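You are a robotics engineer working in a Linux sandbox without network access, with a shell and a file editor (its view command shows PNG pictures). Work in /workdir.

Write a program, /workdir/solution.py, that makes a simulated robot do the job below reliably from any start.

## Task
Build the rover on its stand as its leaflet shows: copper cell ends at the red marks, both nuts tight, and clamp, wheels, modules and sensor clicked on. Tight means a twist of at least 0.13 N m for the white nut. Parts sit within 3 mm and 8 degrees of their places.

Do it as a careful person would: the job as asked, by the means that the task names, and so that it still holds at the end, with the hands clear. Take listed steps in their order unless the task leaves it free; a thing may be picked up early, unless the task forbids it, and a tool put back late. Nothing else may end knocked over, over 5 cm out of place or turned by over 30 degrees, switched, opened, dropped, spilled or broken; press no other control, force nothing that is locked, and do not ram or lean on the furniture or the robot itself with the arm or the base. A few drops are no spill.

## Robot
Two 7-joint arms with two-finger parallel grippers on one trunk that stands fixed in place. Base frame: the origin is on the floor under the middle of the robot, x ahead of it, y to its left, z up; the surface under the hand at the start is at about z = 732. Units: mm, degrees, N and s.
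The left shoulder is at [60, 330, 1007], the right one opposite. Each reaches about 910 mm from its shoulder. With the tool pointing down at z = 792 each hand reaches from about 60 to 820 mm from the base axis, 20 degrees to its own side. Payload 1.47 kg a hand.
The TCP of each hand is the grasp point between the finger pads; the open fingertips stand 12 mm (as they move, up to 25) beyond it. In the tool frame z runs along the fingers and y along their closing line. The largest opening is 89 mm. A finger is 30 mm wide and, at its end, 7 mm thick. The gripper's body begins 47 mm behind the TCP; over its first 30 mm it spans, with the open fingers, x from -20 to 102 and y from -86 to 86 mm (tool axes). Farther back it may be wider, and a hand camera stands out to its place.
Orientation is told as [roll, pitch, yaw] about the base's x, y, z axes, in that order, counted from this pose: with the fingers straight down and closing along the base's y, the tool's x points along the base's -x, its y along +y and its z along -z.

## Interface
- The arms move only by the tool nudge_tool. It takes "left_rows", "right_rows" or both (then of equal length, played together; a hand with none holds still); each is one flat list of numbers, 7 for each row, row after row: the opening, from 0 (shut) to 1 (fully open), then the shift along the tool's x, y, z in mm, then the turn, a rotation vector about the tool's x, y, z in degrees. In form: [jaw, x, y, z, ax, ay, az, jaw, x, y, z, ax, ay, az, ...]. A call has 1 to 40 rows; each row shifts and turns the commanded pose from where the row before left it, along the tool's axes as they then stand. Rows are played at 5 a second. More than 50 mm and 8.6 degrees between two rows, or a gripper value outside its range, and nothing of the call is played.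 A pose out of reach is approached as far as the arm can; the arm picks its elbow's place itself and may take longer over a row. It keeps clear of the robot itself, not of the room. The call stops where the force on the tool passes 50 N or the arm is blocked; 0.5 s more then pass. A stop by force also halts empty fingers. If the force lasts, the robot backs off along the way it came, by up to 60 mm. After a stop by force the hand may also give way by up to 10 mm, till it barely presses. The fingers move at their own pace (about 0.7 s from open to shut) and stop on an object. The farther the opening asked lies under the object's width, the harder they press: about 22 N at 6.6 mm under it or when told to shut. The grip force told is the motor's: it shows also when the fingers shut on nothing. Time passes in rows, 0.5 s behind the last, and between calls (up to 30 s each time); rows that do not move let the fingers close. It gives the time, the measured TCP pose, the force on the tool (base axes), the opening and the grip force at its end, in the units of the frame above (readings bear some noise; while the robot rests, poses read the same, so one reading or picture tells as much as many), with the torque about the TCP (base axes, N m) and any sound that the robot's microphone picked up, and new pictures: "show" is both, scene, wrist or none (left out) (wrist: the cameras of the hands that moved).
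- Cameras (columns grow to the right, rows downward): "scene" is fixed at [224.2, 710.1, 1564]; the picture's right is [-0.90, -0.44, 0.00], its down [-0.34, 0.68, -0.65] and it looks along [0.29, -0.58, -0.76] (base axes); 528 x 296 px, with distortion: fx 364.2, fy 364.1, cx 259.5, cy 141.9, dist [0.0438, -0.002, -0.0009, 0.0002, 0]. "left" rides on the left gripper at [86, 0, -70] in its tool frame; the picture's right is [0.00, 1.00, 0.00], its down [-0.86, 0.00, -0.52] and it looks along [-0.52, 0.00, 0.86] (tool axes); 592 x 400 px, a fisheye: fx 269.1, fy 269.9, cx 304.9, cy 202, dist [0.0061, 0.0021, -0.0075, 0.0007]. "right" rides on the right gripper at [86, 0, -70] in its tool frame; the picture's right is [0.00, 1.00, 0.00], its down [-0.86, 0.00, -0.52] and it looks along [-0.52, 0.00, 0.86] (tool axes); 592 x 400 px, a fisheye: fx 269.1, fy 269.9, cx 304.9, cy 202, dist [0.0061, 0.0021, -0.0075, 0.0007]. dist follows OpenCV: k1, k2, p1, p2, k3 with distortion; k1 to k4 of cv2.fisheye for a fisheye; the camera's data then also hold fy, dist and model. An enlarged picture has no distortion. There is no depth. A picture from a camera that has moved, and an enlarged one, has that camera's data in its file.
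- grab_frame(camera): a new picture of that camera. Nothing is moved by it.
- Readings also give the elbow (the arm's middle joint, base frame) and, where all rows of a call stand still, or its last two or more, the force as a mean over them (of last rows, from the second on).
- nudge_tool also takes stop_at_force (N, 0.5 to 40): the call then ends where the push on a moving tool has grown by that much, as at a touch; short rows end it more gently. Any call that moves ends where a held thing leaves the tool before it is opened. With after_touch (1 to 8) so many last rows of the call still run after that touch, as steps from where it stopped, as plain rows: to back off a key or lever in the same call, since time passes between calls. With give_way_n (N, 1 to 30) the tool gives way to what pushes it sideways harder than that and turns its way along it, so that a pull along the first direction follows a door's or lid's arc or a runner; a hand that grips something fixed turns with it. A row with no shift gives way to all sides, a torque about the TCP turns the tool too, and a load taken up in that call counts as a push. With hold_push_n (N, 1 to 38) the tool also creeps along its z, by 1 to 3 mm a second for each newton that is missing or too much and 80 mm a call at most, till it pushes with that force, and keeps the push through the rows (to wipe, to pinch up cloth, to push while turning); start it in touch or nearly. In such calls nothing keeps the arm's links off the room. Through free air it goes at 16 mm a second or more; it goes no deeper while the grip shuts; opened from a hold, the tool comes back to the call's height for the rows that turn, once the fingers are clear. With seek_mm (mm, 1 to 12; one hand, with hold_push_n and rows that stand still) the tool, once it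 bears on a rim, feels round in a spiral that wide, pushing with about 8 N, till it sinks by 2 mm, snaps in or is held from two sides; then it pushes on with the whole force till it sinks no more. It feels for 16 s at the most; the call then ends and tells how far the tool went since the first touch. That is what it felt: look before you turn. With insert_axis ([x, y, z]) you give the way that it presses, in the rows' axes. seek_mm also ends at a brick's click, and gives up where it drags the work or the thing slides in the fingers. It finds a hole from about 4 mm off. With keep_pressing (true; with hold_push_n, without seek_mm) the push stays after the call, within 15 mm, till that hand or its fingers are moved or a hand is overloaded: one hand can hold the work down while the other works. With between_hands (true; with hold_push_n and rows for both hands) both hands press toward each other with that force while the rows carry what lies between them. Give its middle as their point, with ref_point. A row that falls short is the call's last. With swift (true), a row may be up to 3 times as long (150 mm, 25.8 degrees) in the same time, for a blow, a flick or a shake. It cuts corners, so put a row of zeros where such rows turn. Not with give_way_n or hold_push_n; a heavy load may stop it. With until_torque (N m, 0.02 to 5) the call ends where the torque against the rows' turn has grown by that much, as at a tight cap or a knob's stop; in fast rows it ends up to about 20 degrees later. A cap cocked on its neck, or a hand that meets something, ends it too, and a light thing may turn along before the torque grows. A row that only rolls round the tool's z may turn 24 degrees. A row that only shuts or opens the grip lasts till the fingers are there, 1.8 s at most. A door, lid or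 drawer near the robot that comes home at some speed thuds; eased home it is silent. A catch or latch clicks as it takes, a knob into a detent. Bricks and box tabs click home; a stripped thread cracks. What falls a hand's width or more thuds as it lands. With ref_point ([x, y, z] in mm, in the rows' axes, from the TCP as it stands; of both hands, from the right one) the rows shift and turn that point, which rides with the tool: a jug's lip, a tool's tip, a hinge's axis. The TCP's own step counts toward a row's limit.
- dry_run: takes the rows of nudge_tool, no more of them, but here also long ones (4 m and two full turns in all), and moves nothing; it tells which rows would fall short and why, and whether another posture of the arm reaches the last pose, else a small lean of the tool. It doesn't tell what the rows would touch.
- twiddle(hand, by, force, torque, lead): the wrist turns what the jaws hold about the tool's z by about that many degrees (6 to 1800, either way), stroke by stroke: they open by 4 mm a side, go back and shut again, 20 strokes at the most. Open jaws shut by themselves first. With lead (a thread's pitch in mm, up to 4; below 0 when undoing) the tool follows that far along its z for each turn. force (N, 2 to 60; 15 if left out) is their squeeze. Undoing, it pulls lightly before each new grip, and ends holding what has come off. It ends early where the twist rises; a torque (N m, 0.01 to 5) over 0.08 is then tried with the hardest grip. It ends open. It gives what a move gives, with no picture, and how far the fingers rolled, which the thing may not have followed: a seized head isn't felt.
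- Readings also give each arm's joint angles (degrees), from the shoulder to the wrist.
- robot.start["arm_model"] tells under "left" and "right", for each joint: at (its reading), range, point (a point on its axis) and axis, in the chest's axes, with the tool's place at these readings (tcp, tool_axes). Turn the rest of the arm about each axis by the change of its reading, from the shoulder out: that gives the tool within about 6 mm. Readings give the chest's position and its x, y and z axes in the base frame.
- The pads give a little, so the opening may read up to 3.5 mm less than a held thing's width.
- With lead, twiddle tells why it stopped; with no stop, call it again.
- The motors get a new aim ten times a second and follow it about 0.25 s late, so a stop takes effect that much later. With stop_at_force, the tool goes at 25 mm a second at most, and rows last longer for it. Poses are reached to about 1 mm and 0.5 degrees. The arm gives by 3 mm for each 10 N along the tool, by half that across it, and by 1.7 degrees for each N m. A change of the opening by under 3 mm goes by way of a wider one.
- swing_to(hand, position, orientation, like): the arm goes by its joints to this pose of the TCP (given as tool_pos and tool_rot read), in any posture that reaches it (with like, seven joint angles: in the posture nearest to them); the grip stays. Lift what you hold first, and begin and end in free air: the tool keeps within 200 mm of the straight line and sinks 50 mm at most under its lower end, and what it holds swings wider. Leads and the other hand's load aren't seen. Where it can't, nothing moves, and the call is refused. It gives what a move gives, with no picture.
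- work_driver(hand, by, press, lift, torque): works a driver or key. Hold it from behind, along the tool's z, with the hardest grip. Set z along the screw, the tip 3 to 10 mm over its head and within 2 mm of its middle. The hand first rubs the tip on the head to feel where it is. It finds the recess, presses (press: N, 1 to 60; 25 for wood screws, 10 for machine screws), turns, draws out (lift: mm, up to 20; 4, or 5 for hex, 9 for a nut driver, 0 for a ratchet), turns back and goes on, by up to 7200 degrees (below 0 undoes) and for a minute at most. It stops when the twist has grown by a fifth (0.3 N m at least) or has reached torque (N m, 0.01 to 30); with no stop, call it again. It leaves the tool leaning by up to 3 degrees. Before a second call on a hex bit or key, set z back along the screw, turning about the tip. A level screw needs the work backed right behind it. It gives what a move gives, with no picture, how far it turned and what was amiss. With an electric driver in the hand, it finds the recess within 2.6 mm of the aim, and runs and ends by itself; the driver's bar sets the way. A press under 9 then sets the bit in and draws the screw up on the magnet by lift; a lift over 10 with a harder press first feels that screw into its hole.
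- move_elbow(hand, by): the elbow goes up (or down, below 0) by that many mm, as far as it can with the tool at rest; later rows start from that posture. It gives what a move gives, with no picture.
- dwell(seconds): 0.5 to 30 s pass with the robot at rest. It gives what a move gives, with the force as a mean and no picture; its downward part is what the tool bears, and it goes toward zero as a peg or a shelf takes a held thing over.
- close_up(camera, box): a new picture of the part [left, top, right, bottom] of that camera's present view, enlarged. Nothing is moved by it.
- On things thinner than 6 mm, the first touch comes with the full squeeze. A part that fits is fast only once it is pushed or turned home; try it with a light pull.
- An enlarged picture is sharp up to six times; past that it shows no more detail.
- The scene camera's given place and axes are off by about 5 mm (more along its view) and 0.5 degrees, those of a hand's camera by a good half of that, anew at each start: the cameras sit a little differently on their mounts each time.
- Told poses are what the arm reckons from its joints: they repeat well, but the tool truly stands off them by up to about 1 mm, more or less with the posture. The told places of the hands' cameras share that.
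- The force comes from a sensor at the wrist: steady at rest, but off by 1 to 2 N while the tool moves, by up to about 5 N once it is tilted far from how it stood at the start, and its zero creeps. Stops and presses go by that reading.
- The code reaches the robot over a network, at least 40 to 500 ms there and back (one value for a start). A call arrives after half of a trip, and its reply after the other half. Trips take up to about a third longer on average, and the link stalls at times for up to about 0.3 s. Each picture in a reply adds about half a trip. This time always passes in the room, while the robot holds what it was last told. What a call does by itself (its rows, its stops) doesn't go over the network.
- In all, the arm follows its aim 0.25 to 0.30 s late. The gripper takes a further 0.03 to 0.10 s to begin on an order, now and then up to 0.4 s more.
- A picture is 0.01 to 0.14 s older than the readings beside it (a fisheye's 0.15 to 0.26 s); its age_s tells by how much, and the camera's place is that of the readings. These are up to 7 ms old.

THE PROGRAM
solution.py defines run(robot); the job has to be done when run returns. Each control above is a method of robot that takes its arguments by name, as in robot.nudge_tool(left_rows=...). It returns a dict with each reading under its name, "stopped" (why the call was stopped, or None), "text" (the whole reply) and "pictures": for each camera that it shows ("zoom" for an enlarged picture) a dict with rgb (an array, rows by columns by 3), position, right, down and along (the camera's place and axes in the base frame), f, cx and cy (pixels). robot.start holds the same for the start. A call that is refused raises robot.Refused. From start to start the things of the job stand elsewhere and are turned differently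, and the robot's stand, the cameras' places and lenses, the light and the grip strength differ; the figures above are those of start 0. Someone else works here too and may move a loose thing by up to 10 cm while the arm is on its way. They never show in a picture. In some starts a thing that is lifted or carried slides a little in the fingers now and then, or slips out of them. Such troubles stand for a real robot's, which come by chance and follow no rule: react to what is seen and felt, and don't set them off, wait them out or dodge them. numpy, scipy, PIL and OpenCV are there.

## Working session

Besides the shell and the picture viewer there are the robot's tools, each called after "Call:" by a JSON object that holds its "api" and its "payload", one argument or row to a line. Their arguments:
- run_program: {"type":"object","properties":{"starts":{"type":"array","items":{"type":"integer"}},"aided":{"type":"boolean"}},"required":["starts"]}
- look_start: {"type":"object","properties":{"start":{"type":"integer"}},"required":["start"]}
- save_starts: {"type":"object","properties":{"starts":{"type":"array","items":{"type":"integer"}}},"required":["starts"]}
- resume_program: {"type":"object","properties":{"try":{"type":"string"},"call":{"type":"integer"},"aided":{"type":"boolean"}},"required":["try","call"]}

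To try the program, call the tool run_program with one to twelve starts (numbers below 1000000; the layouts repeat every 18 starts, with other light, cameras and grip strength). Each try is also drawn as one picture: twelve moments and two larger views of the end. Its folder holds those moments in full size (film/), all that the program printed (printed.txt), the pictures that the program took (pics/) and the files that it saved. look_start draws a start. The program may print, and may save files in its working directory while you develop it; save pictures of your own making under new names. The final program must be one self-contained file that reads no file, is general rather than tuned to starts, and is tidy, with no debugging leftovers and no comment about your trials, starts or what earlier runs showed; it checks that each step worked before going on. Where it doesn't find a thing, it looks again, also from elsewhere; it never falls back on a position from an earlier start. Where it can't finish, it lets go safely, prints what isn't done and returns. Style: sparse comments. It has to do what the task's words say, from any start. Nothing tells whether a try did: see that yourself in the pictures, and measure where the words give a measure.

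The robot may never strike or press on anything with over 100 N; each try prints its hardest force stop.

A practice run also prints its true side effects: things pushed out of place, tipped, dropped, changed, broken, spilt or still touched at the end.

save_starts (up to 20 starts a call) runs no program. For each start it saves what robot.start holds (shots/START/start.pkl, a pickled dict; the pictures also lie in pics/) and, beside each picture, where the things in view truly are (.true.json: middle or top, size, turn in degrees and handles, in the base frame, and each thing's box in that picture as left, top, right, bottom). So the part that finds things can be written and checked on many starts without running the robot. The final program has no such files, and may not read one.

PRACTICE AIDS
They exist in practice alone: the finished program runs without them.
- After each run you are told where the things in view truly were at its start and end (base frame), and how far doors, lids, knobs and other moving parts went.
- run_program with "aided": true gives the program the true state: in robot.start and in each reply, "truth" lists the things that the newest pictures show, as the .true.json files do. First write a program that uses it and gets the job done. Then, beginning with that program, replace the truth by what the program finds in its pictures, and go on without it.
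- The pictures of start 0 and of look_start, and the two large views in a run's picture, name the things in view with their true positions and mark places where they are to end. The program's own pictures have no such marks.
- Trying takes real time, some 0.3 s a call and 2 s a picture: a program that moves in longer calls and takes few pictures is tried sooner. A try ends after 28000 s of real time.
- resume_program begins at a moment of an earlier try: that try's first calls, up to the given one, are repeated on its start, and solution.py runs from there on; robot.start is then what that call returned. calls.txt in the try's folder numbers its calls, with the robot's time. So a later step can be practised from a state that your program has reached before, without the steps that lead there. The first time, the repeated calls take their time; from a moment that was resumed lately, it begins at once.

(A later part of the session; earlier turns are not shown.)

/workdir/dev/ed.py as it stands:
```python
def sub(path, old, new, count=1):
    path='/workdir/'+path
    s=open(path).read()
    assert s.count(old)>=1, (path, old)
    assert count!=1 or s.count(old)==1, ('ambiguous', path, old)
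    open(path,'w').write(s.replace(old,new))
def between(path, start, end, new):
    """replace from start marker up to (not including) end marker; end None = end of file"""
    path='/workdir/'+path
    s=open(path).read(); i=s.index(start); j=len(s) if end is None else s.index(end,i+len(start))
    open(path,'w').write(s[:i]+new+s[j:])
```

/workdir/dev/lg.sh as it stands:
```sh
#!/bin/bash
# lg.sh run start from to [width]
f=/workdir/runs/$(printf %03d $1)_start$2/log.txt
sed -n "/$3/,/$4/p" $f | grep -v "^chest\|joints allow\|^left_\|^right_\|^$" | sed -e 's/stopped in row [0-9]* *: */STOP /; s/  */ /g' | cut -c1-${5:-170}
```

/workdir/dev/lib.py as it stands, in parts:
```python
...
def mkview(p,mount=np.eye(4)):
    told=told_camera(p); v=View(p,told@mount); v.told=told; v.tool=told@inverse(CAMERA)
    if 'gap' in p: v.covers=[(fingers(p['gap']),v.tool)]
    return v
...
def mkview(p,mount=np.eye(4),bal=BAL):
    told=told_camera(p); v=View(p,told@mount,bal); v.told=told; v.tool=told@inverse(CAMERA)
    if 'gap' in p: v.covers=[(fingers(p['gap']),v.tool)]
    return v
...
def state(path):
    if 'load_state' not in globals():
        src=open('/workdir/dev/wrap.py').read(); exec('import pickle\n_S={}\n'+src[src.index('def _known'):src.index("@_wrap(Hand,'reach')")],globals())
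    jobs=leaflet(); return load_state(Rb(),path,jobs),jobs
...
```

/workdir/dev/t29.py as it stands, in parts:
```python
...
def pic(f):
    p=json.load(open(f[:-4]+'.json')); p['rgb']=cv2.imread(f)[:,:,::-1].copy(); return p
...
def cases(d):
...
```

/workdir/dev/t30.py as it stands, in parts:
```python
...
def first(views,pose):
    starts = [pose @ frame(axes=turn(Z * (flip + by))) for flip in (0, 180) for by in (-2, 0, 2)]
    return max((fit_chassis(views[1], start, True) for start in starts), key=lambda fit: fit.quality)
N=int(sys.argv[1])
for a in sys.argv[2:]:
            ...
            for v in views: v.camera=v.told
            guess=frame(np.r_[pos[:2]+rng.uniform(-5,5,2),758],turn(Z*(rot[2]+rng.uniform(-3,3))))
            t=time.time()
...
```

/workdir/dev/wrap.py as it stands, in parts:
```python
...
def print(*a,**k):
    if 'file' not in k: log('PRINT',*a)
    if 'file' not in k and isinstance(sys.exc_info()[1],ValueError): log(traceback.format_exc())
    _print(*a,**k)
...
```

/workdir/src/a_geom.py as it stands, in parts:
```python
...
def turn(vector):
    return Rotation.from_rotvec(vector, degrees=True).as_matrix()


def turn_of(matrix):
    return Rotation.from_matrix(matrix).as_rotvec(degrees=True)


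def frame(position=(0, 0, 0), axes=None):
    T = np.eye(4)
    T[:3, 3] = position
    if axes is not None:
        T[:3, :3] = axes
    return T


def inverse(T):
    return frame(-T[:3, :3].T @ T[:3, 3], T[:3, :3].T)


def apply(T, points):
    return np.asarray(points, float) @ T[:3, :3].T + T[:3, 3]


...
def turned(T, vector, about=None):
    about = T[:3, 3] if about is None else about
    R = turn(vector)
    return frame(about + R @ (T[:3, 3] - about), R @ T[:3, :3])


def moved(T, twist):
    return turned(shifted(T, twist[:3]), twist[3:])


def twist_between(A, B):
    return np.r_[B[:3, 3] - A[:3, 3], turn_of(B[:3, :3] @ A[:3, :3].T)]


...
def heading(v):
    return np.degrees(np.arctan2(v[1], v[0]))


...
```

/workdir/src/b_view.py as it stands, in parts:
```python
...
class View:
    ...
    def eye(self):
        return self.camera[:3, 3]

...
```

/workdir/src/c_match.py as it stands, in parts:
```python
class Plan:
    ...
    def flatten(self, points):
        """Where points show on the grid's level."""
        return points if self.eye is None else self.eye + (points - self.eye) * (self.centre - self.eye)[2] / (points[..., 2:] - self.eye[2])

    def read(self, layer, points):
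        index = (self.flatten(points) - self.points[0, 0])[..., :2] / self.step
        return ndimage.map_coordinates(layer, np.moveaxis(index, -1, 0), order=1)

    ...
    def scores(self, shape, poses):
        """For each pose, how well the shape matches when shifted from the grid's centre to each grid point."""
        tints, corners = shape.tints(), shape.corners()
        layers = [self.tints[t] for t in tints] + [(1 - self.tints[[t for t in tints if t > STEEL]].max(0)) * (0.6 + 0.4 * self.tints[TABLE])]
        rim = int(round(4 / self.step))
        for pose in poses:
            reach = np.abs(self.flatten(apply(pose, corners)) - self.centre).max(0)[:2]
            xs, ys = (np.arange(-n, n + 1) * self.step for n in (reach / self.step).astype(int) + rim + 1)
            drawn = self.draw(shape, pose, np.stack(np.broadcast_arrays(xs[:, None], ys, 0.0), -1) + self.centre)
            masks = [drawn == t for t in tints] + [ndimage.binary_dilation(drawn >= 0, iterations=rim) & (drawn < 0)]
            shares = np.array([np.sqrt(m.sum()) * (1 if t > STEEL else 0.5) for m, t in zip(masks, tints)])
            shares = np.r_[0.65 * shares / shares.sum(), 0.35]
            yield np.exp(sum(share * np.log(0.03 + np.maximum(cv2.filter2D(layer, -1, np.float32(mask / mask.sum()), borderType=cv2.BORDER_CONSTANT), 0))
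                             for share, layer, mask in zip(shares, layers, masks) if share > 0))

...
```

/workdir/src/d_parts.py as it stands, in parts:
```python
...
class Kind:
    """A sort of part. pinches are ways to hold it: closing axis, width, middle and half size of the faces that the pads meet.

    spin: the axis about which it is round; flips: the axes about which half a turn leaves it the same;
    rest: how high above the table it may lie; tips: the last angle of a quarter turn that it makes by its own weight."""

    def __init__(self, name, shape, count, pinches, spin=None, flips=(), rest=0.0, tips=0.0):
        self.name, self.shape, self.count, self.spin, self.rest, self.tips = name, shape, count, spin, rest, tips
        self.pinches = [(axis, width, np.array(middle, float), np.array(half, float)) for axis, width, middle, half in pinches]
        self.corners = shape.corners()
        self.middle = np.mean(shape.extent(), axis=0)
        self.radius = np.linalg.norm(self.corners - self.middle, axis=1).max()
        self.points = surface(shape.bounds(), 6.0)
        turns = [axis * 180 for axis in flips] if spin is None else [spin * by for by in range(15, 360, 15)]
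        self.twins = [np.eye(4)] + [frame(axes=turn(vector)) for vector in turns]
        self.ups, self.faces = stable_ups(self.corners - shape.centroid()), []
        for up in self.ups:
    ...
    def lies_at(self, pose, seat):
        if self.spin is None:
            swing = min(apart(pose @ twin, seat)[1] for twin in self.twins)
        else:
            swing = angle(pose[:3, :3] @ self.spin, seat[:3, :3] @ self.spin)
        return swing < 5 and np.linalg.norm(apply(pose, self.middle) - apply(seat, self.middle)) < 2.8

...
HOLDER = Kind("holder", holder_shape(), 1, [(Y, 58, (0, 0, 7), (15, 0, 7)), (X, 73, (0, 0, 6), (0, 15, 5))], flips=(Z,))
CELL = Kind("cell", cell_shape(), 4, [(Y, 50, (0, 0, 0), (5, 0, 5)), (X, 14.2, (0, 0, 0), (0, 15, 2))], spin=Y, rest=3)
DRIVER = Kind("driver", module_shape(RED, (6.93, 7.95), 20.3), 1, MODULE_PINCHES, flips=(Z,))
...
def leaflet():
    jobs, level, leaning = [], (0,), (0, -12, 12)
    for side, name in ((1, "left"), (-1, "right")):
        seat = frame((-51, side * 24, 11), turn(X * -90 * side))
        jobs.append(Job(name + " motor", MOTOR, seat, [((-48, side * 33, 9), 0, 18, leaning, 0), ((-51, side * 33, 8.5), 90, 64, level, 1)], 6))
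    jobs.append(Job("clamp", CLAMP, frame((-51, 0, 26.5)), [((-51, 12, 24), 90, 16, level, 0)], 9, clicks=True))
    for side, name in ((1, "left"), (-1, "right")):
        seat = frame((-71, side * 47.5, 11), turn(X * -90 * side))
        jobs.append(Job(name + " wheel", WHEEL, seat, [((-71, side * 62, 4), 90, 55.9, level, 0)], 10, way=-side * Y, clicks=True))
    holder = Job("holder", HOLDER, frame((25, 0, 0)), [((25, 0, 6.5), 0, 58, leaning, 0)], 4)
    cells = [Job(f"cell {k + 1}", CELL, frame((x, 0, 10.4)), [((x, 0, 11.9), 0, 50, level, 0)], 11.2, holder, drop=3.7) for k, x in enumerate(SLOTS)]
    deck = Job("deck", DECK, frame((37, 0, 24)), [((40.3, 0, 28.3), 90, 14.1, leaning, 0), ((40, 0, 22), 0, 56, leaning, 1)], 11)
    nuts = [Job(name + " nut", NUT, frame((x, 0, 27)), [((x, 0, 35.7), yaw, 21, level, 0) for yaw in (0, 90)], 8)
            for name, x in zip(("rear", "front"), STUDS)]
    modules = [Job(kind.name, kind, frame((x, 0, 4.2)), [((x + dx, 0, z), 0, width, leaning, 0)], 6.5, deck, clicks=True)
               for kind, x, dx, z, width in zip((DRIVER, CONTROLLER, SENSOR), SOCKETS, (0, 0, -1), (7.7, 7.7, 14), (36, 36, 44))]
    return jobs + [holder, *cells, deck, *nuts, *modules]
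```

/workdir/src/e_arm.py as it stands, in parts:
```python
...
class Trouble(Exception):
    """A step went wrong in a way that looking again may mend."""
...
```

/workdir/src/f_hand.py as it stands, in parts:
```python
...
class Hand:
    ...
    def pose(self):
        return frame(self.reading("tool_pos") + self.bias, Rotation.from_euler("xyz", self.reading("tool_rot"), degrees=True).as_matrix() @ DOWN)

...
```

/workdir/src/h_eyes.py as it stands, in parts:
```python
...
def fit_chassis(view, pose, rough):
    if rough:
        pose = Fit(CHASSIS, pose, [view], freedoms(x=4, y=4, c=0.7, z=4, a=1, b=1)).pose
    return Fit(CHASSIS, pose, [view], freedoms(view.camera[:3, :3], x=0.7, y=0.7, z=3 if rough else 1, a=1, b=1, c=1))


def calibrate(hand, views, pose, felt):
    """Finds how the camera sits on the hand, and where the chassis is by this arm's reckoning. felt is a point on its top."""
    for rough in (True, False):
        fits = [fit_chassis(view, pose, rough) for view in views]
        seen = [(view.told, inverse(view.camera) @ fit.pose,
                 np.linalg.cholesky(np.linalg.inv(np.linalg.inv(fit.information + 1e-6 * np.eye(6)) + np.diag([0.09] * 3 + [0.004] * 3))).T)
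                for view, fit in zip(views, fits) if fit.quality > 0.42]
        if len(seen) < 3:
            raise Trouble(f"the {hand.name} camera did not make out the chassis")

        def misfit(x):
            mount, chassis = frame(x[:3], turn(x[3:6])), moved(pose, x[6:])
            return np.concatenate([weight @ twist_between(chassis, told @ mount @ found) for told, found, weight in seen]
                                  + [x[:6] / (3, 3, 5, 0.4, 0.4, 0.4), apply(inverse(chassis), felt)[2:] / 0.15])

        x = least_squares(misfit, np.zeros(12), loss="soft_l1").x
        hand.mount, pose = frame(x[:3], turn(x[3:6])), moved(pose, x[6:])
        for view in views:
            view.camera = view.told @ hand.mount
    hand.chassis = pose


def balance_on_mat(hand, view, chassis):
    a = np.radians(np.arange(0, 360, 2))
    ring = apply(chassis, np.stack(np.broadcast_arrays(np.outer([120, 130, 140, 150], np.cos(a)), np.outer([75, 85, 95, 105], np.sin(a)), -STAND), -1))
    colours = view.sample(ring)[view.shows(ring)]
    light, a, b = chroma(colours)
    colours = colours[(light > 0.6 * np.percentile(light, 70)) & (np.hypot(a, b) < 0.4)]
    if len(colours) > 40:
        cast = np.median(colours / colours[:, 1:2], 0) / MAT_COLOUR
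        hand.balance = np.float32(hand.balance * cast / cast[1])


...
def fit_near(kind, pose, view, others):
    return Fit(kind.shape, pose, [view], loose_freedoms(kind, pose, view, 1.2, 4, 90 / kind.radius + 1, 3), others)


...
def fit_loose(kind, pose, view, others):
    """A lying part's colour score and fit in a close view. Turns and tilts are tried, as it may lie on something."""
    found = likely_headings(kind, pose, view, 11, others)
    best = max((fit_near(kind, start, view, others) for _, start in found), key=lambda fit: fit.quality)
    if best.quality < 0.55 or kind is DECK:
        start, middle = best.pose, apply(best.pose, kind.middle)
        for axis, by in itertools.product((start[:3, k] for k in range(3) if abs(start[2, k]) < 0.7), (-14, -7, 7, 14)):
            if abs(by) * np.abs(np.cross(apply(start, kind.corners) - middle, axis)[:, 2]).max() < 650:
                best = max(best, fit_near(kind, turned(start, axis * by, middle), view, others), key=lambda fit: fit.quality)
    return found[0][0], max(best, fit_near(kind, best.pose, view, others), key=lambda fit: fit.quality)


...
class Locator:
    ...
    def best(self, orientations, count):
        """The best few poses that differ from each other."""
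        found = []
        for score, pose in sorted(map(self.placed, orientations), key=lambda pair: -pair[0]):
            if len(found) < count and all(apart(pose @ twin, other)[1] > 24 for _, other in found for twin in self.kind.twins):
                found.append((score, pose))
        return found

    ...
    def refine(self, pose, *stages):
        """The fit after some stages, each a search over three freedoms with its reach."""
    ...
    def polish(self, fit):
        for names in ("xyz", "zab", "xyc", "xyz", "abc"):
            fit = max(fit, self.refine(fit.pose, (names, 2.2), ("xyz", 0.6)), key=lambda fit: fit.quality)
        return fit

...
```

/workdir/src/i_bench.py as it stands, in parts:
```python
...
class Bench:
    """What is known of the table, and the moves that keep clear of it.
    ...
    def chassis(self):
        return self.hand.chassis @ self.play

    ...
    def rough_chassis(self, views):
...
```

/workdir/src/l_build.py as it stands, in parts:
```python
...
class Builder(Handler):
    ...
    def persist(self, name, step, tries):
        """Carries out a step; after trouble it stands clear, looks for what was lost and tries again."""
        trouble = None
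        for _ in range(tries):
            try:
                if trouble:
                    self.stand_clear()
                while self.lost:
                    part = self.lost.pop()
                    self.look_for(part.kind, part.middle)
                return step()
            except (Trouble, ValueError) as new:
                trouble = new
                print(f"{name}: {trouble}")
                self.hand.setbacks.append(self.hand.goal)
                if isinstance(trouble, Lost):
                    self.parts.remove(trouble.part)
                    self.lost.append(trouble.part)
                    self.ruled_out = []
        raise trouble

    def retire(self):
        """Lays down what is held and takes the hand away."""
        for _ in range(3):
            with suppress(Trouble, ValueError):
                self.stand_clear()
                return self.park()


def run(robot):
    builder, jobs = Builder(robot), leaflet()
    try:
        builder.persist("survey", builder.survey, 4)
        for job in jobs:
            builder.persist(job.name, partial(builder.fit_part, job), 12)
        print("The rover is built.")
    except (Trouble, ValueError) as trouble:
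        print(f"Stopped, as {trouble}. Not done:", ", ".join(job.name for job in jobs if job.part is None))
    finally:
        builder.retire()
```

```bash
cd /workdir; cat > dev/t31.py <<'E'
src=open('/workdir/dev/t30.py').read(); exec(src[:src.index("N=int")])
d='/workdir/runs/020_start62'
p=pic(d+'/pics/008_right.png'); p['gap']=88.7
g=Bench.rough_chassis(None,[mkview(p)]); print(g[:3,3],turn_of(g[:3,:3]))
for h,views,pos,rot,felt,mount in cases(d):
    for start in [g @ frame(axes=turn(Z * (flip + by))) for flip in (0, 180) for by in (-2, 0, 2)]:
        f=fit_chassis(views[1],start,True); print(round(f.quality,2),f.pose[:3,3],turn_of(f.pose[:3,:3]))
    f=first(views,g)
    for v in views:
        k=fit_chassis(v,f.pose,True); print('  ',round(k.quality,2),k.pose[:3,3],turn_of(k.pose[:3,:3]))
    calibrate(h,views,f.pose,felt)
    print('   ',h.mount[:3,3],turn_of(h.mount[:3,:3]),h.chassis[:3,3],turn_of(h.chassis[:3,:3]),np.array([fit_chassis(v,h.chassis,False).quality for v in views]))
    break
E
python3 dev/t31.py
```

```text
[596. -44. 758.] [ 0.  0. 95.]
0.17 [600.79 -47.22 757.38] [-0.47 -0.7  92.25]
0.15 [599.76 -49.67 757.8 ] [-0.03  0.3  95.33]
0.15 [599.33 -49.93 758.38] [ 0.06 -0.95 96.2 ]
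0.47 [600.41 -47.42 755.07] [  1.75   0.35 -89.64]
0.35 [602.88 -47.37 757.38] [  0.92  -0.86 -87.57]
0.26 [605.26 -46.4  755.75] [  1.26  -0.17 -85.2 ]
   0.5 [601.86 -49.05 758.86] [  0.83  -0.08 -89.81]
   0.51 [600.57 -47.04 755.8 ] [  1.68   1.19 -90.27]
   0.53 [598.96 -46.69 756.15] [  1.65   1.46 -90.08]
   0.47 [599.22 -48.35 755.4 ] [  2.75  -1.5  -89.92]
   0.55 [600.14 -46.64 756.49] [  2.15   0.98 -89.93]
    [ 0.5   0.13 -0.78] [-0.59 -0.11 -0.06] [599.8  -48.31 758.51] [  1.19   0.87 -90.08] [0.64 0.53 0.53 0.49 0.54]
```

```bash
cd /workdir; cp -r src old/src_v4; python3 - <<'E'
exec(open('dev/ed.py').read())
between('src/h_eyes.py','def calibrate(','def balance_on_mat','''def face_chassis(view, guess):
    """The level pose near a guess in which the chassis fits a view best, either way round."""
    starts = [guess @ frame(axes=turn(Z * (flip + by))) for flip in (0, 180) for by in range(-6, 7, 2)]
    pose = best_fit(fit_chassis(view, start, True) for start in starts).pose
    return frame(np.r_[pose[:2, 3], guess[2, 3]], turn(Z * heading(pose[:3, 0])))


def calibrate(hand, views, pose, felt):
    """Finds how the camera sits on the hand, and where the chassis is by this arm's reckoning. felt is a point on its top."""
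    for modes in ((True,), (True, False), (True, False), (False,)):
        fits = [best_fit(fit_chassis(view, pose, rough) for rough in modes) for view in views]
        seen = [(view.told, inverse(view.camera) @ fit.pose,
                 np.linalg.cholesky(np.linalg.inv(np.linalg.inv(fit.information + 1e-6 * np.eye(6)) + np.diag([0.09] * 3 + [0.004] * 3))).T)
                for view, fit in zip(views, fits) if fit.quality > 0.42]
        if len(seen) < 3:
            raise Trouble(f"the {hand.name} camera did not make out the chassis")

        def misfit(x):
            mount, chassis = frame(x[:3], turn(x[3:6])), moved(pose, x[6:])
            return np.concatenate([weight @ twist_between(chassis, told @ mount @ found) for told, found, weight in seen]
                                  + [x[:6] / (3, 3, 5, 0.4, 0.4, 0.4), apply(inverse(chassis), felt)[2:] / 0.15, np.degrees(chassis[:2, 2]) / 0.12])

        x = least_squares(misfit, np.zeros(12), loss="soft_l1").x
        hand.mount, pose = frame(x[:3], turn(x[3:6])), moved(pose, x[6:])
        for view in views:
            view.camera = view.told @ hand.mount
    hand.chassis = pose


''')
sub('src/i_bench.py','''        starts = [pose @ frame(axes=turn(Z * (flip + by))) for flip in (0, 180) for by in (-2, 0, 2)]
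        pose = max((fit_chassis(views[1], start, True) for start in starts), key=lambda fit: fit.quality).pose
''','''        pose = face_chassis(views[1], pose)
''')
s=open('src/c_edge.py').read()
s+='''

def best_fit(fits):
    return max(fits, key=lambda fit: fit.quality)
'''
open('src/c_edge.py','w').write(s)
sub('src/h_eyes.py','best = max((fit_near(kind, start, view, others) for _, start in found), key=lambda fit: fit.quality)','best = best_fit(fit_near(kind, start, view, others) for _, start in found)')
sub('src/h_eyes.py','best = max(best, fit_near(kind, turned(start, axis * by, middle), view, others), key=lambda fit: fit.quality)','best = best_fit([best, fit_near(kind, turned(start, axis * by, middle), view, others)])')
sub('src/h_eyes.py','max(best, fit_near(kind, best.pose, view, others), key=lambda fit: fit.quality)','best_fit([best, fit_near(kind, best.pose, view, others)])')
sub('src/h_eyes.py','fit = max(fit, self.refine(fit.pose, (names, 2.2), ("xyz", 0.6)), key=lambda fit: fit.quality)','fit = best_fit([fit, self.refine(fit.pose, (names, 2.2), ("xyz", 0.6))])')
E
tail -5 src/c_edge.py; head -5 src/c_match.py
sed -i 's/if .NEW. in os.environ: calibrate(h,views,guess,felt); q=0/if 1: calibrate(h,views,face_chassis(views[1],guess),felt); q=0/; s/rng.uniform(-3,3)/rng.uniform(-6,6)/; s/rng.uniform(-5,5,2)/rng.uniform(-7,7,2)/' dev/t30.py
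(python3 dev/t30.py 3 20:54 20:55 20:56 20:57 20:58 20:59 > /tmp/o1 &  python3 dev/t30.py 3 20:60 20:62 20:63 20:64 20:67 20:69 > /tmp/o2; wait); cat /tmp/o1 /tmp/o2
```

```text
        self.pose = moved(pose, u @ freedom)


def best_fit(fits):
    return max(fits, key=lambda fit: fit.quality)


class Plan:
    """Tints on a level grid, blended from the views that see it steeply but without the lamp's glare."""

20:54 right was [-2.59  0.51  0.5   0.02  0.13  0.17] [  0.11   0.12 -90.16]
    0 [-2.6   0.9  -0.29] [-0.01  0.14  0.17] [501.65 101.2  759.71] [  0.09   0.09 -90.16] [0.69 0.67 0.68 0.66 0.72] 4.6s
    0 [-2.6   0.9  -0.29] [-0.01  0.14  0.17] [501.65 101.2  759.71] [  0.09   0.09 -90.16] [0.69 0.67 0.68 0.66 0.72] 4.3s
    0 [-2.6   0.9  -0.29] [-0.01  0.14  0.17] [501.65 101.2  759.71] [  0.09   0.09 -90.16] [0.69 0.67 0.68 0.66 0.72] 4.1s
20:54 left was [ 1.66 -1.21 -1.47 -0.09 -0.13 -0.15] [  0.01   0.1  -89.84]
    0 [ 1.76 -1.52 -1.04] [-0.1  -0.16 -0.17] [501.2  100.49 758.67] [  0.     0.04 -89.83] [0.61 0.6  0.66 0.63 0.66] 3.7s
    0 [ 1.76 -1.52 -1.04] [-0.1  -0.16 -0.17] [501.2  100.49 758.67] [  0.     0.04 -89.83] [0.61 0.6  0.66 0.63 0.66] 3.8s
    0 [ 1.76 -1.52 -1.04] [-0.1  -0.16 -0.17] [501.2  100.49 758.67] [  0.     0.04 -89.83] [0.61 0.6  0.66 0.63 0.66] 3.9s
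20:55 right was [ 1.17 -1.9   3.2  -0.2  -0.07 -0.08] [  0.34   0.26 -89.7 ]
    0 [ 1.61 -1.63  3.4 ] [-0.09 -0.21 -0.19] [601.83 -50.42 758.49] [  0.04   0.04 -89.66] [0.62 0.6  0.64 0.58 0.67] 4.2s
    0 [ 1.61 -1.63  3.4 ] [-0.09 -0.21 -0.19] [601.83 -50.42 758.49] [  0.04   0.04 -89.66] [0.62 0.6  0.64 0.58 0.67] 4.3s
    0 [ 1.61 -1.63  3.4 ] [-0.09 -0.2  -0.19] [601.83 -50.42 758.49] [  0.04   0.04 -89.66] [0.62 0.6  0.64 0.58 0.67] 4.4s
20:55 left was [ 0.21  0.07 -0.1  -0.13  0.03  0.08] [ -0.     0.09 -89.93]
    0 [ 0.21 -0.09  0.23] [-0.12  0.03  0.07] [600.94 -49.56 758.48] [  0.01   0.06 -89.93] [0.69 0.74 0.73 0.69 0.75] 4.1s
    0 [ 0.21 -0.09  0.23] [-0.12  0.03  0.07] [600.94 -49.56 758.48] [  0.01   0.06 -89.93] [0.69 0.74 0.73 0.69 0.75] 5.3s
    0 [ 0.21 -0.09  0.23] [-0.12  0.03  0.07] [600.94 -49.56 758.48] [  0.01   0.06 -89.93] [0.69 0.74 0.73 0.69 0.75] 5.3s
20:56 right was [ 1.56 -1.94 -0.09 -0.06  0.15  0.04] [ -0.2    0.25 -89.83]
    0 [ 1.26 -1.46 -0.49] [-0.    0.24  0.09] [550.23 -48.7  756.69] [ -0.05   0.18 -89.86] [0.6  0.59 0.63 0.58 0.68] 5.6s
    0 [ 1.26 -1.46 -0.49] [-0.    0.24  0.09] [550.23 -48.7  756.69] [ -0.05   0.18 -89.86] [0.6  0.59 0.63 0.58 0.68] 5.6s
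    0 [ 1.26 -1.46 -0.49] [-0.    0.24  0.09] [550.23 -48.7  756.69] [ -0.05   0.18 -89.86] [0.6  0.59 0.63 0.58 0.68] 5.6s
20:56 left was [ 2.33  0.   -1.63 -0.25 -0.24 -0.22] [ -0.13  -0.   -89.52]
    0 [ 2.37 -0.03 -1.66] [-0.26 -0.25 -0.23] [551.64 -50.12 758.34] [ -0.09  -0.01 -89.53] [0.54 0.56 0.6  0.55 0.63] 5.4s
    0 [ 2.37 -0.03 -1.66] [-0.26 -0.25 -0.23] [551.64 -50.12 758.34] [ -0.09  -0.01 -89.52] [0.54 0.56 0.6  0.55 0.63] 5.3s
    0 [ 2.37 -0.03 -1.66] [-0.26 -0.25 -0.23] [551.64 -50.12 758.34] [ -0.09  -0.01 -89.52] [0.54 0.56 0.6  0.55 0.63] 5.4s
20:57 right was [-1.82  1.54  2.69 -0.06  0.08  0.11] [ -0.05   0.13 -89.88]
    0 [-1.87  1.81  2.19] [-0.07  0.09  0.12] [501.65  -0.42 758.68] [ -0.03   0.09 -89.89] [0.68 0.65 0.66 0.64 0.72] 5.3s
    0 [-1.87  1.81  2.19] [-0.07  0.09  0.12] [501.65  -0.42 758.68] [ -0.03   0.09 -89.89] [0.68 0.65 0.66 0.64 0.72] 5.3s
    0 [-1.87  1.81  2.19] [-0.07  0.09  0.12] [501.65  -0.42 758.68] [ -0.03   0.09 -89.89] [0.68 0.65 0.66 0.64 0.72] 6.2s
20:57 left was [-0.66  2.11 -1.1  -0.11  0.09  0.07] [ -0.08   0.1  -90.12]
    0 [-0.64  2.14 -1.06] [-0.09  0.08  0.07] [500.32   0.58 758.26] [ -0.05   0.06 -90.12] [0.67 0.68 0.72 0.68 0.73] 6.4s
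    0 [-0.64  2.14 -1.06] [-0.09  0.08  0.07] [500.32   0.58 758.26] [ -0.05   0.06 -90.12] [0.67 0.68 0.72 0.68 0.73] 6.5s
    0 [-0.64  2.14 -1.06] [-0.09  0.08  0.07] [500.32   0.58 758.26] [ -0.05   0.06 -90.12] [0.67 0.68 0.72 0.68 0.73] 6.7s
20:58 right was [ 2.38  3.14 -5.81 -0.07  0.11 -0.01] [  0.06   0.15 -89.82]
    0 [ 2.35  3.25 -6.1 ] [-0.09  0.12 -0.  ] [500.48  50.21 758.9 ] [  0.05   0.11 -89.82] [0.75 0.72 0.72 0.7  0.74] 6.6s
    0 [ 2.35  3.25 -6.1 ] [-0.09  0.12 -0.  ] [500.48  50.21 758.9 ] [  0.05   0.11 -89.82] [0.75 0.72 0.72 0.7  0.74] 6.9s
    0 [ 2.35  3.25 -6.1 ] [-0.09  0.12 -0.  ] [500.48  50.21 758.9 ] [  0.05   0.11 -89.82] [0.75 0.72 0.72 0.7  0.74] 6.3s
20:58 left was [-0.33  0.9  -0.29 -0.03  0.07  0.05] [ -0.04   0.14 -89.88]
    0 [-0.29  0.9  -0.22] [-0.02  0.06  0.04] [500.67  50.91 758.28] [ -0.02   0.09 -89.87] [0.6  0.61 0.65 0.62 0.67] 6.1s
    0 [-0.29  0.89 -0.22] [-0.02  0.06  0.04] [500.67  50.91 758.28] [ -0.02   0.09 -89.87] [0.6  0.61 0.65 0.62 0.67] 5.9s
    0 [-0.29  0.9  -0.22] [-0.02  0.06  0.04] [500.67  50.91 758.28] [ -0.02   0.09 -89.87] [0.6  0.61 0.65 0.62 0.67] 5.6s
20:59 right was [-3.43  0.51  0.03  0.08  0.15  0.19] [ -0.03   0.06 -89.87]
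    0 [-3.45  0.6  -0.13] [0.08 0.15 0.2 ] [600.85 -50.14 758.77] [ -0.02   0.04 -89.87] [0.73 0.72 0.72 0.71 0.76] 5.8s
    0 [-3.45  0.6  -0.13] [0.08 0.15 0.19] [600.85 -50.14 758.77] [ -0.02   0.04 -89.87] [0.73 0.72 0.72 0.71 0.76] 6.0s
    0 [-3.45  0.6  -0.13] [0.08 0.15 0.2 ] [600.85 -50.14 758.77] [ -0.02   0.04 -89.87] [0.73 0.72 0.72 0.71 0.76] 7.0s
20:59 left was [ 0.84  2.22 -4.46  0.17 -0.08 -0.07] [ -0.11   0.03 -90.24]
    0 [ 1.03  2.45 -4.42] [ 0.24 -0.13 -0.04] [600.38 -49.91 758.16] [ -0.04   0.04 -90.28] [0.71 0.76 0.77 0.72 0.76] 6.1s
    0 [ 1.03  2.45 -4.42] [ 0.24 -0.13 -0.04] [600.38 -49.91 758.16] [ -0.04   0.04 -90.28] [0.71 0.76 0.77 0.72 0.76] 6.2s
    0 [ 1.03  2.45 -4.42] [ 0.24 -0.13 -0.04] [600.38 -49.91 758.16] [ -0.04   0.04 -90.28] [0.71 0.76 0.77 0.72 0.76] 5.8s
20:60 right was [ 2.57 -0.24  2.08 -0.25 -0.02 -0.09] [  0.04  -0.02 -90.29]
    0 [2.58 0.12 1.46] [-0.25 -0.03 -0.1 ] [501.75   0.79 758.87] [  0.03  -0.01 -90.29] [0.73 0.71 0.71 0.69 0.74] 4.9s
    0 [2.58 0.12 1.46] [-0.25 -0.03 -0.1 ] [501.75   0.79 758.87] [  0.03  -0.01 -90.29] [0.73 0.71 0.71 0.69 0.74] 4.5s
    0 [2.58 0.12 1.46] [-0.25 -0.03 -0.1 ] [501.75   0.79 758.87] [  0.03  -0.01 -90.29] [0.73 0.71 0.71 0.69 0.74] 4.1s
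20:60 left was [ 0.87 -0.33  3.91 -0.21  0.35  0.13] [  0.01   0.06 -90.08]
    0 [ 0.82 -0.62  4.05] [-0.27  0.36  0.13] [500.71  -0.02 758.47] [ -0.01   0.03 -90.07] [0.68 0.67 0.72 0.69 0.72] 4.0s
    0 [ 0.82 -0.61  4.05] [-0.27  0.36  0.13] [500.71  -0.02 758.47] [ -0.01   0.03 -90.07] [0.68 0.67 0.72 0.69 0.72] 4.0s
    0 [ 0.82 -0.61  4.05] [-0.27  0.36  0.13] [500.71  -0.02 758.47] [ -0.01   0.03 -90.07] [0.68 0.67 0.72 0.69 0.72] 4.0s
20:62 right was [ 0.51 -0.17 -0.21 -0.58 -0.11 -0.06] [  1.19   0.89 -90.08]
    0 [0.26 0.16 1.33] [-0.26 -0.03 -0.02] [599.8  -48.52 757.99] [ -0.01   0.11 -90.1 ] [0.65 0.63 0.64 0.62 0.68] 4.1s
    0 [0.26 0.16 1.33] [-0.26 -0.03 -0.02] [599.8  -48.52 757.99] [ -0.01   0.11 -90.1 ] [0.65 0.63 0.64 0.62 0.68] 4.1s
    0 [0.26 0.16 1.33] [-0.26 -0.03 -0.02] [599.8  -48.52 757.99] [ -0.01   0.11 -90.1 ] [0.65 0.63 0.64 0.62 0.68] 4.1s
20:62 left was [ 0.22 -0.87 -0.39  0.16 -0.11 -0.07] [  0.02   0.12 -90.59]
    0 [ 0.31 -1.39  0.14] [ 0.1  -0.13 -0.09] [601.72 -49.81 758.17] [ -0.     0.05 -90.57] [0.68 0.69 0.73 0.68 0.74] 4.5s
    0 [ 0.31 -1.4   0.14] [ 0.1  -0.13 -0.09] [601.72 -49.81 758.17] [ -0.     0.05 -90.57] [0.68 0.69 0.73 0.68 0.74] 5.5s
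    0 [ 0.31 -1.39  0.14] [ 0.1  -0.13 -0.09] [601.72 -49.81 758.17] [ -0.     0.05 -90.57] [0.68 0.69 0.73 0.68 0.74] 5.1s
20:63 right was [-2.02 -0.48  0.46 -0.07 -0.11  0.  ] [ -0.05   0.07 -89.86]
    0 [-2.05 -0.4   0.33] [-0.07 -0.1   0.01] [501.62  49.79 758.47] [ -0.04   0.05 -89.86] [0.72 0.73 0.72 0.71 0.76] 5.3s
    0 [-2.05 -0.4   0.33] [-0.07 -0.1   0.01] [501.62  49.79 758.47] [ -0.04   0.05 -89.86] [0.72 0.73 0.72 0.71 0.76] 5.3s
    0 [-2.05 -0.4   0.33] [-0.07 -0.1   0.01] [501.62  49.79 758.47] [ -0.04   0.05 -89.86] [0.72 0.73 0.72 0.71 0.76] 5.4s
20:63 left was [ 0.12 -0.61 -6.37  0.2   0.26  0.14] [ -0.01   0.07 -90.01]
    0 [ 0.16 -0.65 -6.29] [0.2  0.25 0.14] [500.89  50.41 758.37] [ -0.01   0.04 -90.01] [0.72 0.72 0.77 0.73 0.77] 5.1s
    0 [ 0.16 -0.65 -6.29] [0.2  0.25 0.14] [500.89  50.41 758.37] [ -0.01   0.04 -90.01] [0.72 0.72 0.77 0.73 0.77] 5.0s
    0 [ 0.16 -0.65 -6.29] [0.2  0.25 0.14] [500.89  50.41 758.37] [ -0.01   0.04 -90.01] [0.72 0.72 0.77 0.73 0.77] 5.3s
20:64 right was [-1.22  1.61  1.45  0.19  0.2   0.16] [  0.07  -0.   -90.17]
    0 [-1.2   1.93  0.87] [0.18 0.19 0.15] [551.04   1.35 759.17] [  0.05   0.01 -90.16] [0.54 0.51 0.58 0.51 0.61] 5.4s
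    0 [-1.2   1.93  0.87] [0.18 0.19 0.15] [551.04   1.35 759.17] [  0.05   0.01 -90.16] [0.54 0.51 0.58 0.51 0.61] 5.2s
    0 [-1.2   1.93  0.87] [0.18 0.19 0.15] [551.04   1.35 759.17] [  0.05   0.01 -90.16] [0.54 0.51 0.58 0.51 0.61] 5.5s
20:64 left was [ 1.55 -0.38 -1.81 -0.16 -0.12 -0.13] [ -0.02  -0.08 -90.61]
    0 [ 1.55 -0.46 -1.74] [-0.17 -0.12 -0.13] [552.24  -0.03 757.84] [ -0.02  -0.06 -90.61] [0.71 0.72 0.76 0.71 0.77] 6.3s
    0 [ 1.55 -0.46 -1.74] [-0.17 -0.12 -0.13] [552.24  -0.03 757.84] [ -0.02  -0.06 -90.61] [0.71 0.72 0.76 0.71 0.77] 6.6s
    0 [ 1.55 -0.46 -1.74] [-0.17 -0.12 -0.13] [552.24  -0.03 757.84] [ -0.02  -0.06 -90.61] [0.71 0.72 0.76 0.71 0.77] 6.6s
20:67 right was [-1.7   0.8   2.09  0.03  0.08  0.11] [ -0.02   0.13 -89.91]
    0 [-1.73  1.1   1.53] [0.02 0.09 0.12] [500.86 -51.32 758.39] [ -0.01   0.09 -89.92] [0.71 0.69 0.71 0.69 0.73] 6.7s
    0 [-1.73  1.1   1.53] [0.02 0.09 0.12] [500.86 -51.32 758.39] [ -0.01   0.09 -89.92] [0.71 0.69 0.71 0.69 0.73] 6.7s
    0 [-1.73  1.1   1.53] [0.02 0.09 0.12] [500.86 -51.32 758.39] [ -0.01   0.09 -89.92] [0.71 0.69 0.71 0.69 0.73] 6.3s
20:67 left was [ 0.83  1.34  0.77 -0.1   0.22  0.08] [ -0.07  -0.03 -89.83]
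    0 [0.78 1.07 0.9 ] [-0.16  0.24  0.09] [501.69 -49.17 758.33] [ -0.07  -0.03 -89.84] [0.67 0.66 0.71 0.67 0.72] 6.0s
    0 [0.78 1.07 0.9 ] [-0.16  0.24  0.09] [501.69 -49.17 758.33] [ -0.07  -0.03 -89.84] [0.67 0.66 0.71 0.67 0.72] 5.9s
    0 [0.78 1.07 0.9 ] [-0.16  0.24  0.09] [501.69 -49.17 758.33] [ -0.07  -0.03 -89.84] [0.67 0.66 0.71 0.67 0.72] 5.7s
20:69 right was [-0.18  2.01  1.38 -0.32  0.07 -0.12] [ -0.23   0.11 -89.71]
    0 [-0.22  2.26  1.04] [-0.29  0.08 -0.07] [650.73  50.91 757.72] [ -0.14   0.06 -89.76] [0.58 0.63 0.66 0.52 0.65] 5.4s
    0 [-0.22  2.26  1.04] [-0.29  0.08 -0.07] [650.73  50.91 757.72] [ -0.14   0.06 -89.76] [0.58 0.63 0.66 0.52 0.65] 5.3s
    0 [-0.22  2.26  1.04] [-0.29  0.08 -0.07] [650.73  50.91 757.72] [ -0.14   0.06 -89.76] [0.58 0.63 0.66 0.52 0.65] 6.4s
20:69 left was [ 1.47  1.78  1.02 -0.4   0.23  0.07] [  0.06  -0.11 -89.63]
    0 [1.43 1.52 1.39] [-0.41  0.24  0.07] [652.09  49.36 760.04] [  0.03  -0.07 -89.63] [0.53 0.54 0.6  0.53 0.62] 6.3s
    0 [1.42 1.53 1.39] [-0.41  0.24  0.07] [652.09  49.36 760.04] [  0.03  -0.07 -89.63] [0.53 0.54 0.6  0.53 0.62] 5.9s
    0 [1.43 1.52 1.39] [-0.41  0.24  0.07] [652.09  49.36 760.04] [  0.03  -0.07 -89.63] [0.53 0.54 0.6  0.53 0.62] 6.0s
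```

```bash
cd /workdir; python3 - <<'E'
exec(open('dev/ed.py').read())
sub('src/c_match.py','''        return points if self.eye is None else self.eye + (points - self.eye) * (self.centre - self.eye)[2] / (points[..., 2:] - self.eye[2])
''','''        if self.eye is None:
            return points
        return self.eye + (points - self.eye) * (self.eye - self.centre)[2] / np.maximum(self.eye[2] - points[..., 2:], 20)
''')
sub('src/c_match.py','''            reach = np.abs(self.flatten(apply(pose, corners)) - self.centre).max(0)[:2]
''','''            reach = np.minimum(np.abs(self.flatten(apply(pose, corners)) - self.centre).max(0), self.points[-1, -1] - self.centre)[:2]
''')
sub('src/d_parts.py','''    rest: how high above the table it may lie; tips: the last angle of a quarter turn that it makes by its own weight."""

    def __init__(self, name, shape, count, pinches, spin=None, flips=(), rest=0.0, tips=0.0):
        self.name, self.shape, self.count, self.spin, self.rest, self.tips = name, shape, count, spin, rest, tips
''','''    rest: how high above the table it may lie; tips: the last angle of a quarter turn that it makes by its own weight;
    slack: how far from its seat a picture may show it when it is in place."""

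    def __init__(self, name, shape, count, pinches, spin=None, flips=(), rest=0.0, tips=0.0, slack=2.8):
        self.name, self.shape, self.count = name, shape, count
        self.spin, self.rest, self.tips, self.slack = spin, rest, tips, slack
''')
sub('src/d_parts.py','apply(seat, self.middle)) < 2.8','apply(seat, self.middle)) < self.slack')
sub('src/d_parts.py','spin=Y, rest=3)','spin=Y, rest=3, slack=3.8)')
sub('src/d_parts.py','frame((x, 0, 10.4)), [((x, 0, 11.9), 0, 50, level, 0)], 11.2, holder, drop=3.7)','frame((x, 0, 11)), [((x, 0, 12.5), 0, 50, level, 0)], 10.6, holder, drop=3.1)')
sub('src/l_build.py','except (Trouble, ValueError) as new:','except Exception as new:')
sub('src/l_build.py','with suppress(Trouble, ValueError):','with suppress(Exception):')
sub('src/l_build.py','except (Trouble, ValueError) as trouble:','except Exception as trouble:')
sub('dev/wrap.py',"isinstance(sys.exc_info()[1],ValueError)","sys.exc_info()[1] is not None and not isinstance(sys.exc_info()[1],Trouble)")
E
dev/lg.sh 20 56 "===== driver" "is built" 200
```

```text
1173.5 ===== driver #445 cpu 68 rss 337
1176.4 NOT inspected driver [ 575.63 -220.12 742.45] up [0. 0. 1.] moved [0. 0.] [0.01, 0.01] v112
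1189.4 IDENTIFY False driver [ 575.63 -220.12 742.45] up [0. 0. 1.] top 732.2 q 0.00 13s truth None v115
1189.4 PRINT driver: the driver is not where it was
1210.6 FIND driver v116 near [ 575.63 -220.12 742.45]
1222.8 IDENTIFY True driver [ 670.27 -231.44 739.75] up [0. 0. 1.] top 732.2 q 0.65 23s truth None v119
1254.4 inspect driver [ 669.64 -232.49 740.21] up [-0. 0. 1.] moved [1.3 0.4] [0.83, 0.77] v120
1254.4 PICK #465 driver right cost 0.0 w 36 open 49 lean 0 
1257.0 confirm [-0.17 -0.04 -0.01 0. 0.01 -0.08] [0.84, 0.83, 0.77] v121
1260.8 #469 nudge stop_=5 [ 668.8 -232.5 758.5] F [ 0.7 -0.3 -0.1] gap 49.7 | 
1264.0 picked gap 36.0 force 23.6
1268.4 #472 nudge [ 601.7 -134. 832.4] F [0.4 0.1 0.3] gap 26.4 | STOP the held thing left the tool
1268.4 REACH [-52.85 75.34 -6.09 0.65 -0.15 85.11] [549.41 -58.16 825.71] [ 24.9 29.2 -5.8 100.4 3.8 51.1 11.7] (array([[ 28.92, 26.75, 0.06, 105.39, 0.18, 48.1 , -61.95]]), array([0.])) -255.0, 1237.
stopped in row 19 (right hand): the held thing left the tool; the commanded pose is now the measured one
1268.4 PRINT driver: the driver slipped out of the fingers
1273.3 FIND driver v122 near [ 602.65 -133.46 814.1 ]
1285.5 IDENTIFY True driver [ 621.59 -158.17 739.74] up [0.01 0. 1. ] top 742.2 q 0.67 24s truth None v125
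1311.8 inspect driver [ 621.11 -157.97 740.24] up [ 0. -0. 1.] moved [0.7 0.6] [0.82, 0.79] v126
1311.8 PICK #484 driver right cost 1.0 w 36 open 49 lean 0 
1314.9 confirm [-0.45 0.72 0.02 0.03 -0. -0.17] [0.84, 0.58, 0.82] v127
1318.6 #488 nudge stop_=5 [ 621.2 -159.1 758.3] F [ 0.6 -0.1 0.3] gap 49.7 | 
1321.8 picked gap 36.0 force 24.1
1330.1 held [-0.34 -0.31 0.55 -0.63 2.38 0.58] [0.71, 0.71] v128
1330.1 base [-0.31 0.27 -0.22 -0. -0. 0.07] play [ 1.09 -1.24 0.65] [0.63] v129
1331.7 lined [-0.29 -0.09 0.18 -0.35 -0.49 -0.16] 1 goal [549.9 -56.11 821.08]
1334.2 #494 nudge stop_=5 [549.3 -56.3 812.8] F [2. 2.2 2.3] gap 36.0 | 
1335.9 #495 nudge hold_=8 [549.7 -56. 811.7] F [-1.7 0.3 9.5] gap 36.0 | heard: snap
1335.9 PUSHED [-0.68 0.55 -0.57 -0.29 0.35 0.17]
1340.3 ===== controller #498 cpu 134 rss 337
1343.4 inspect controller [ 505.86 -251.68 737.02] up [-0. 0. 1.] moved [0.7 0.2] [0.78, 0.74] v130
1343.4 PICK #500 controller right cost 0.3 w 36 open 49 lean 0 
1346.7 confirm [ 0.09 0.06 0.05 0.08 0.02 -0.21] [0.87, 0.82, 0.86] v131
1350.5 #504 nudge stop_=5 [ 506.6 -252.8 758.7] F [ 0.5 -0.2 0.2] gap 48.4 | 
1353.4 picked gap 36.0 force 26.5
1357.2 held [-0.45 -0.25 0.21 -0.55 3.15 0.58] [0.75, 0.73] v132
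1357.2 base [ 1.04 0.09 -0.06 0. 0. -0.02] play [ 1.09 -1.24 0.65] [0.66] v133
1358.6 lined [ 0.13 -0.32 0.35 -0.23 0.03 -0.09] 1 goal [550.48 -91.33 821.61]
1360.7 #510 nudge stop_=5 [549.7 -91. 816.5] F [ 1.2 0.2 -0.1] gap 36.0 | STOP asked
1364.2 #511 nudge hold_=9 seek_=3 [550.3 -90.7 813.1] F [ 0.5 -0.4 0.5] gap 36.0 | the right tool went since the first touch: [0.1, 0.2, -2.9] / heard: snap / STOP it sank and bears again, or is held 
1364.2 PUSHED [-1.2 0.53 0.55 -0.27 0.03 0.38]
1367.1 ===== sensor #513 cpu 135 rss 337
1371.0 inspect sensor [ 632.54 -281.55 744.11] up [0. 0. 1.] moved [3.6 4.1] [0.63, 0.61] v134
1371.0 PICK #515 sensor right cost 0.0 w 44 open 57 lean 0 
1374.5 confirm [-0.21 -0.06 -0.04 -0.05 0.08 -0.1 ] [0.66, 0.62, 0.62] v135
1378.3 #519 nudge stop_=5 [ 633.2 -281.4 763.8] F [ 0.5 -0.1 0.3] gap 56.8 | 
1381.2 picked gap 43.9 force 25.8
1384.7 held [-0.28 -0.14 -0.63 -0.37 1.38 0.21] [0.68, 0.56] v136
1384.7 base [-0.86 0.11 -0.17 -0. -0. 0.04] play [ 1.09 -1.24 0.65] [0.61] v137
1387.2 lined [ 0.24 -0.19 -0.24 0.21 0.03 -0.11] 2 goal [ 551.21 -153.86 827.59]
1389.9 #526 nudge stop_=5 [ 550.5 -152.8 818.8] F [-0.2 2.3 2.8] gap 43.9 | heard: snap
1389.9 PUSHED [-1.39 0.13 0.24 -0.08 -0.31 0.01]
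1393.2 PRINT The rover is built.
```

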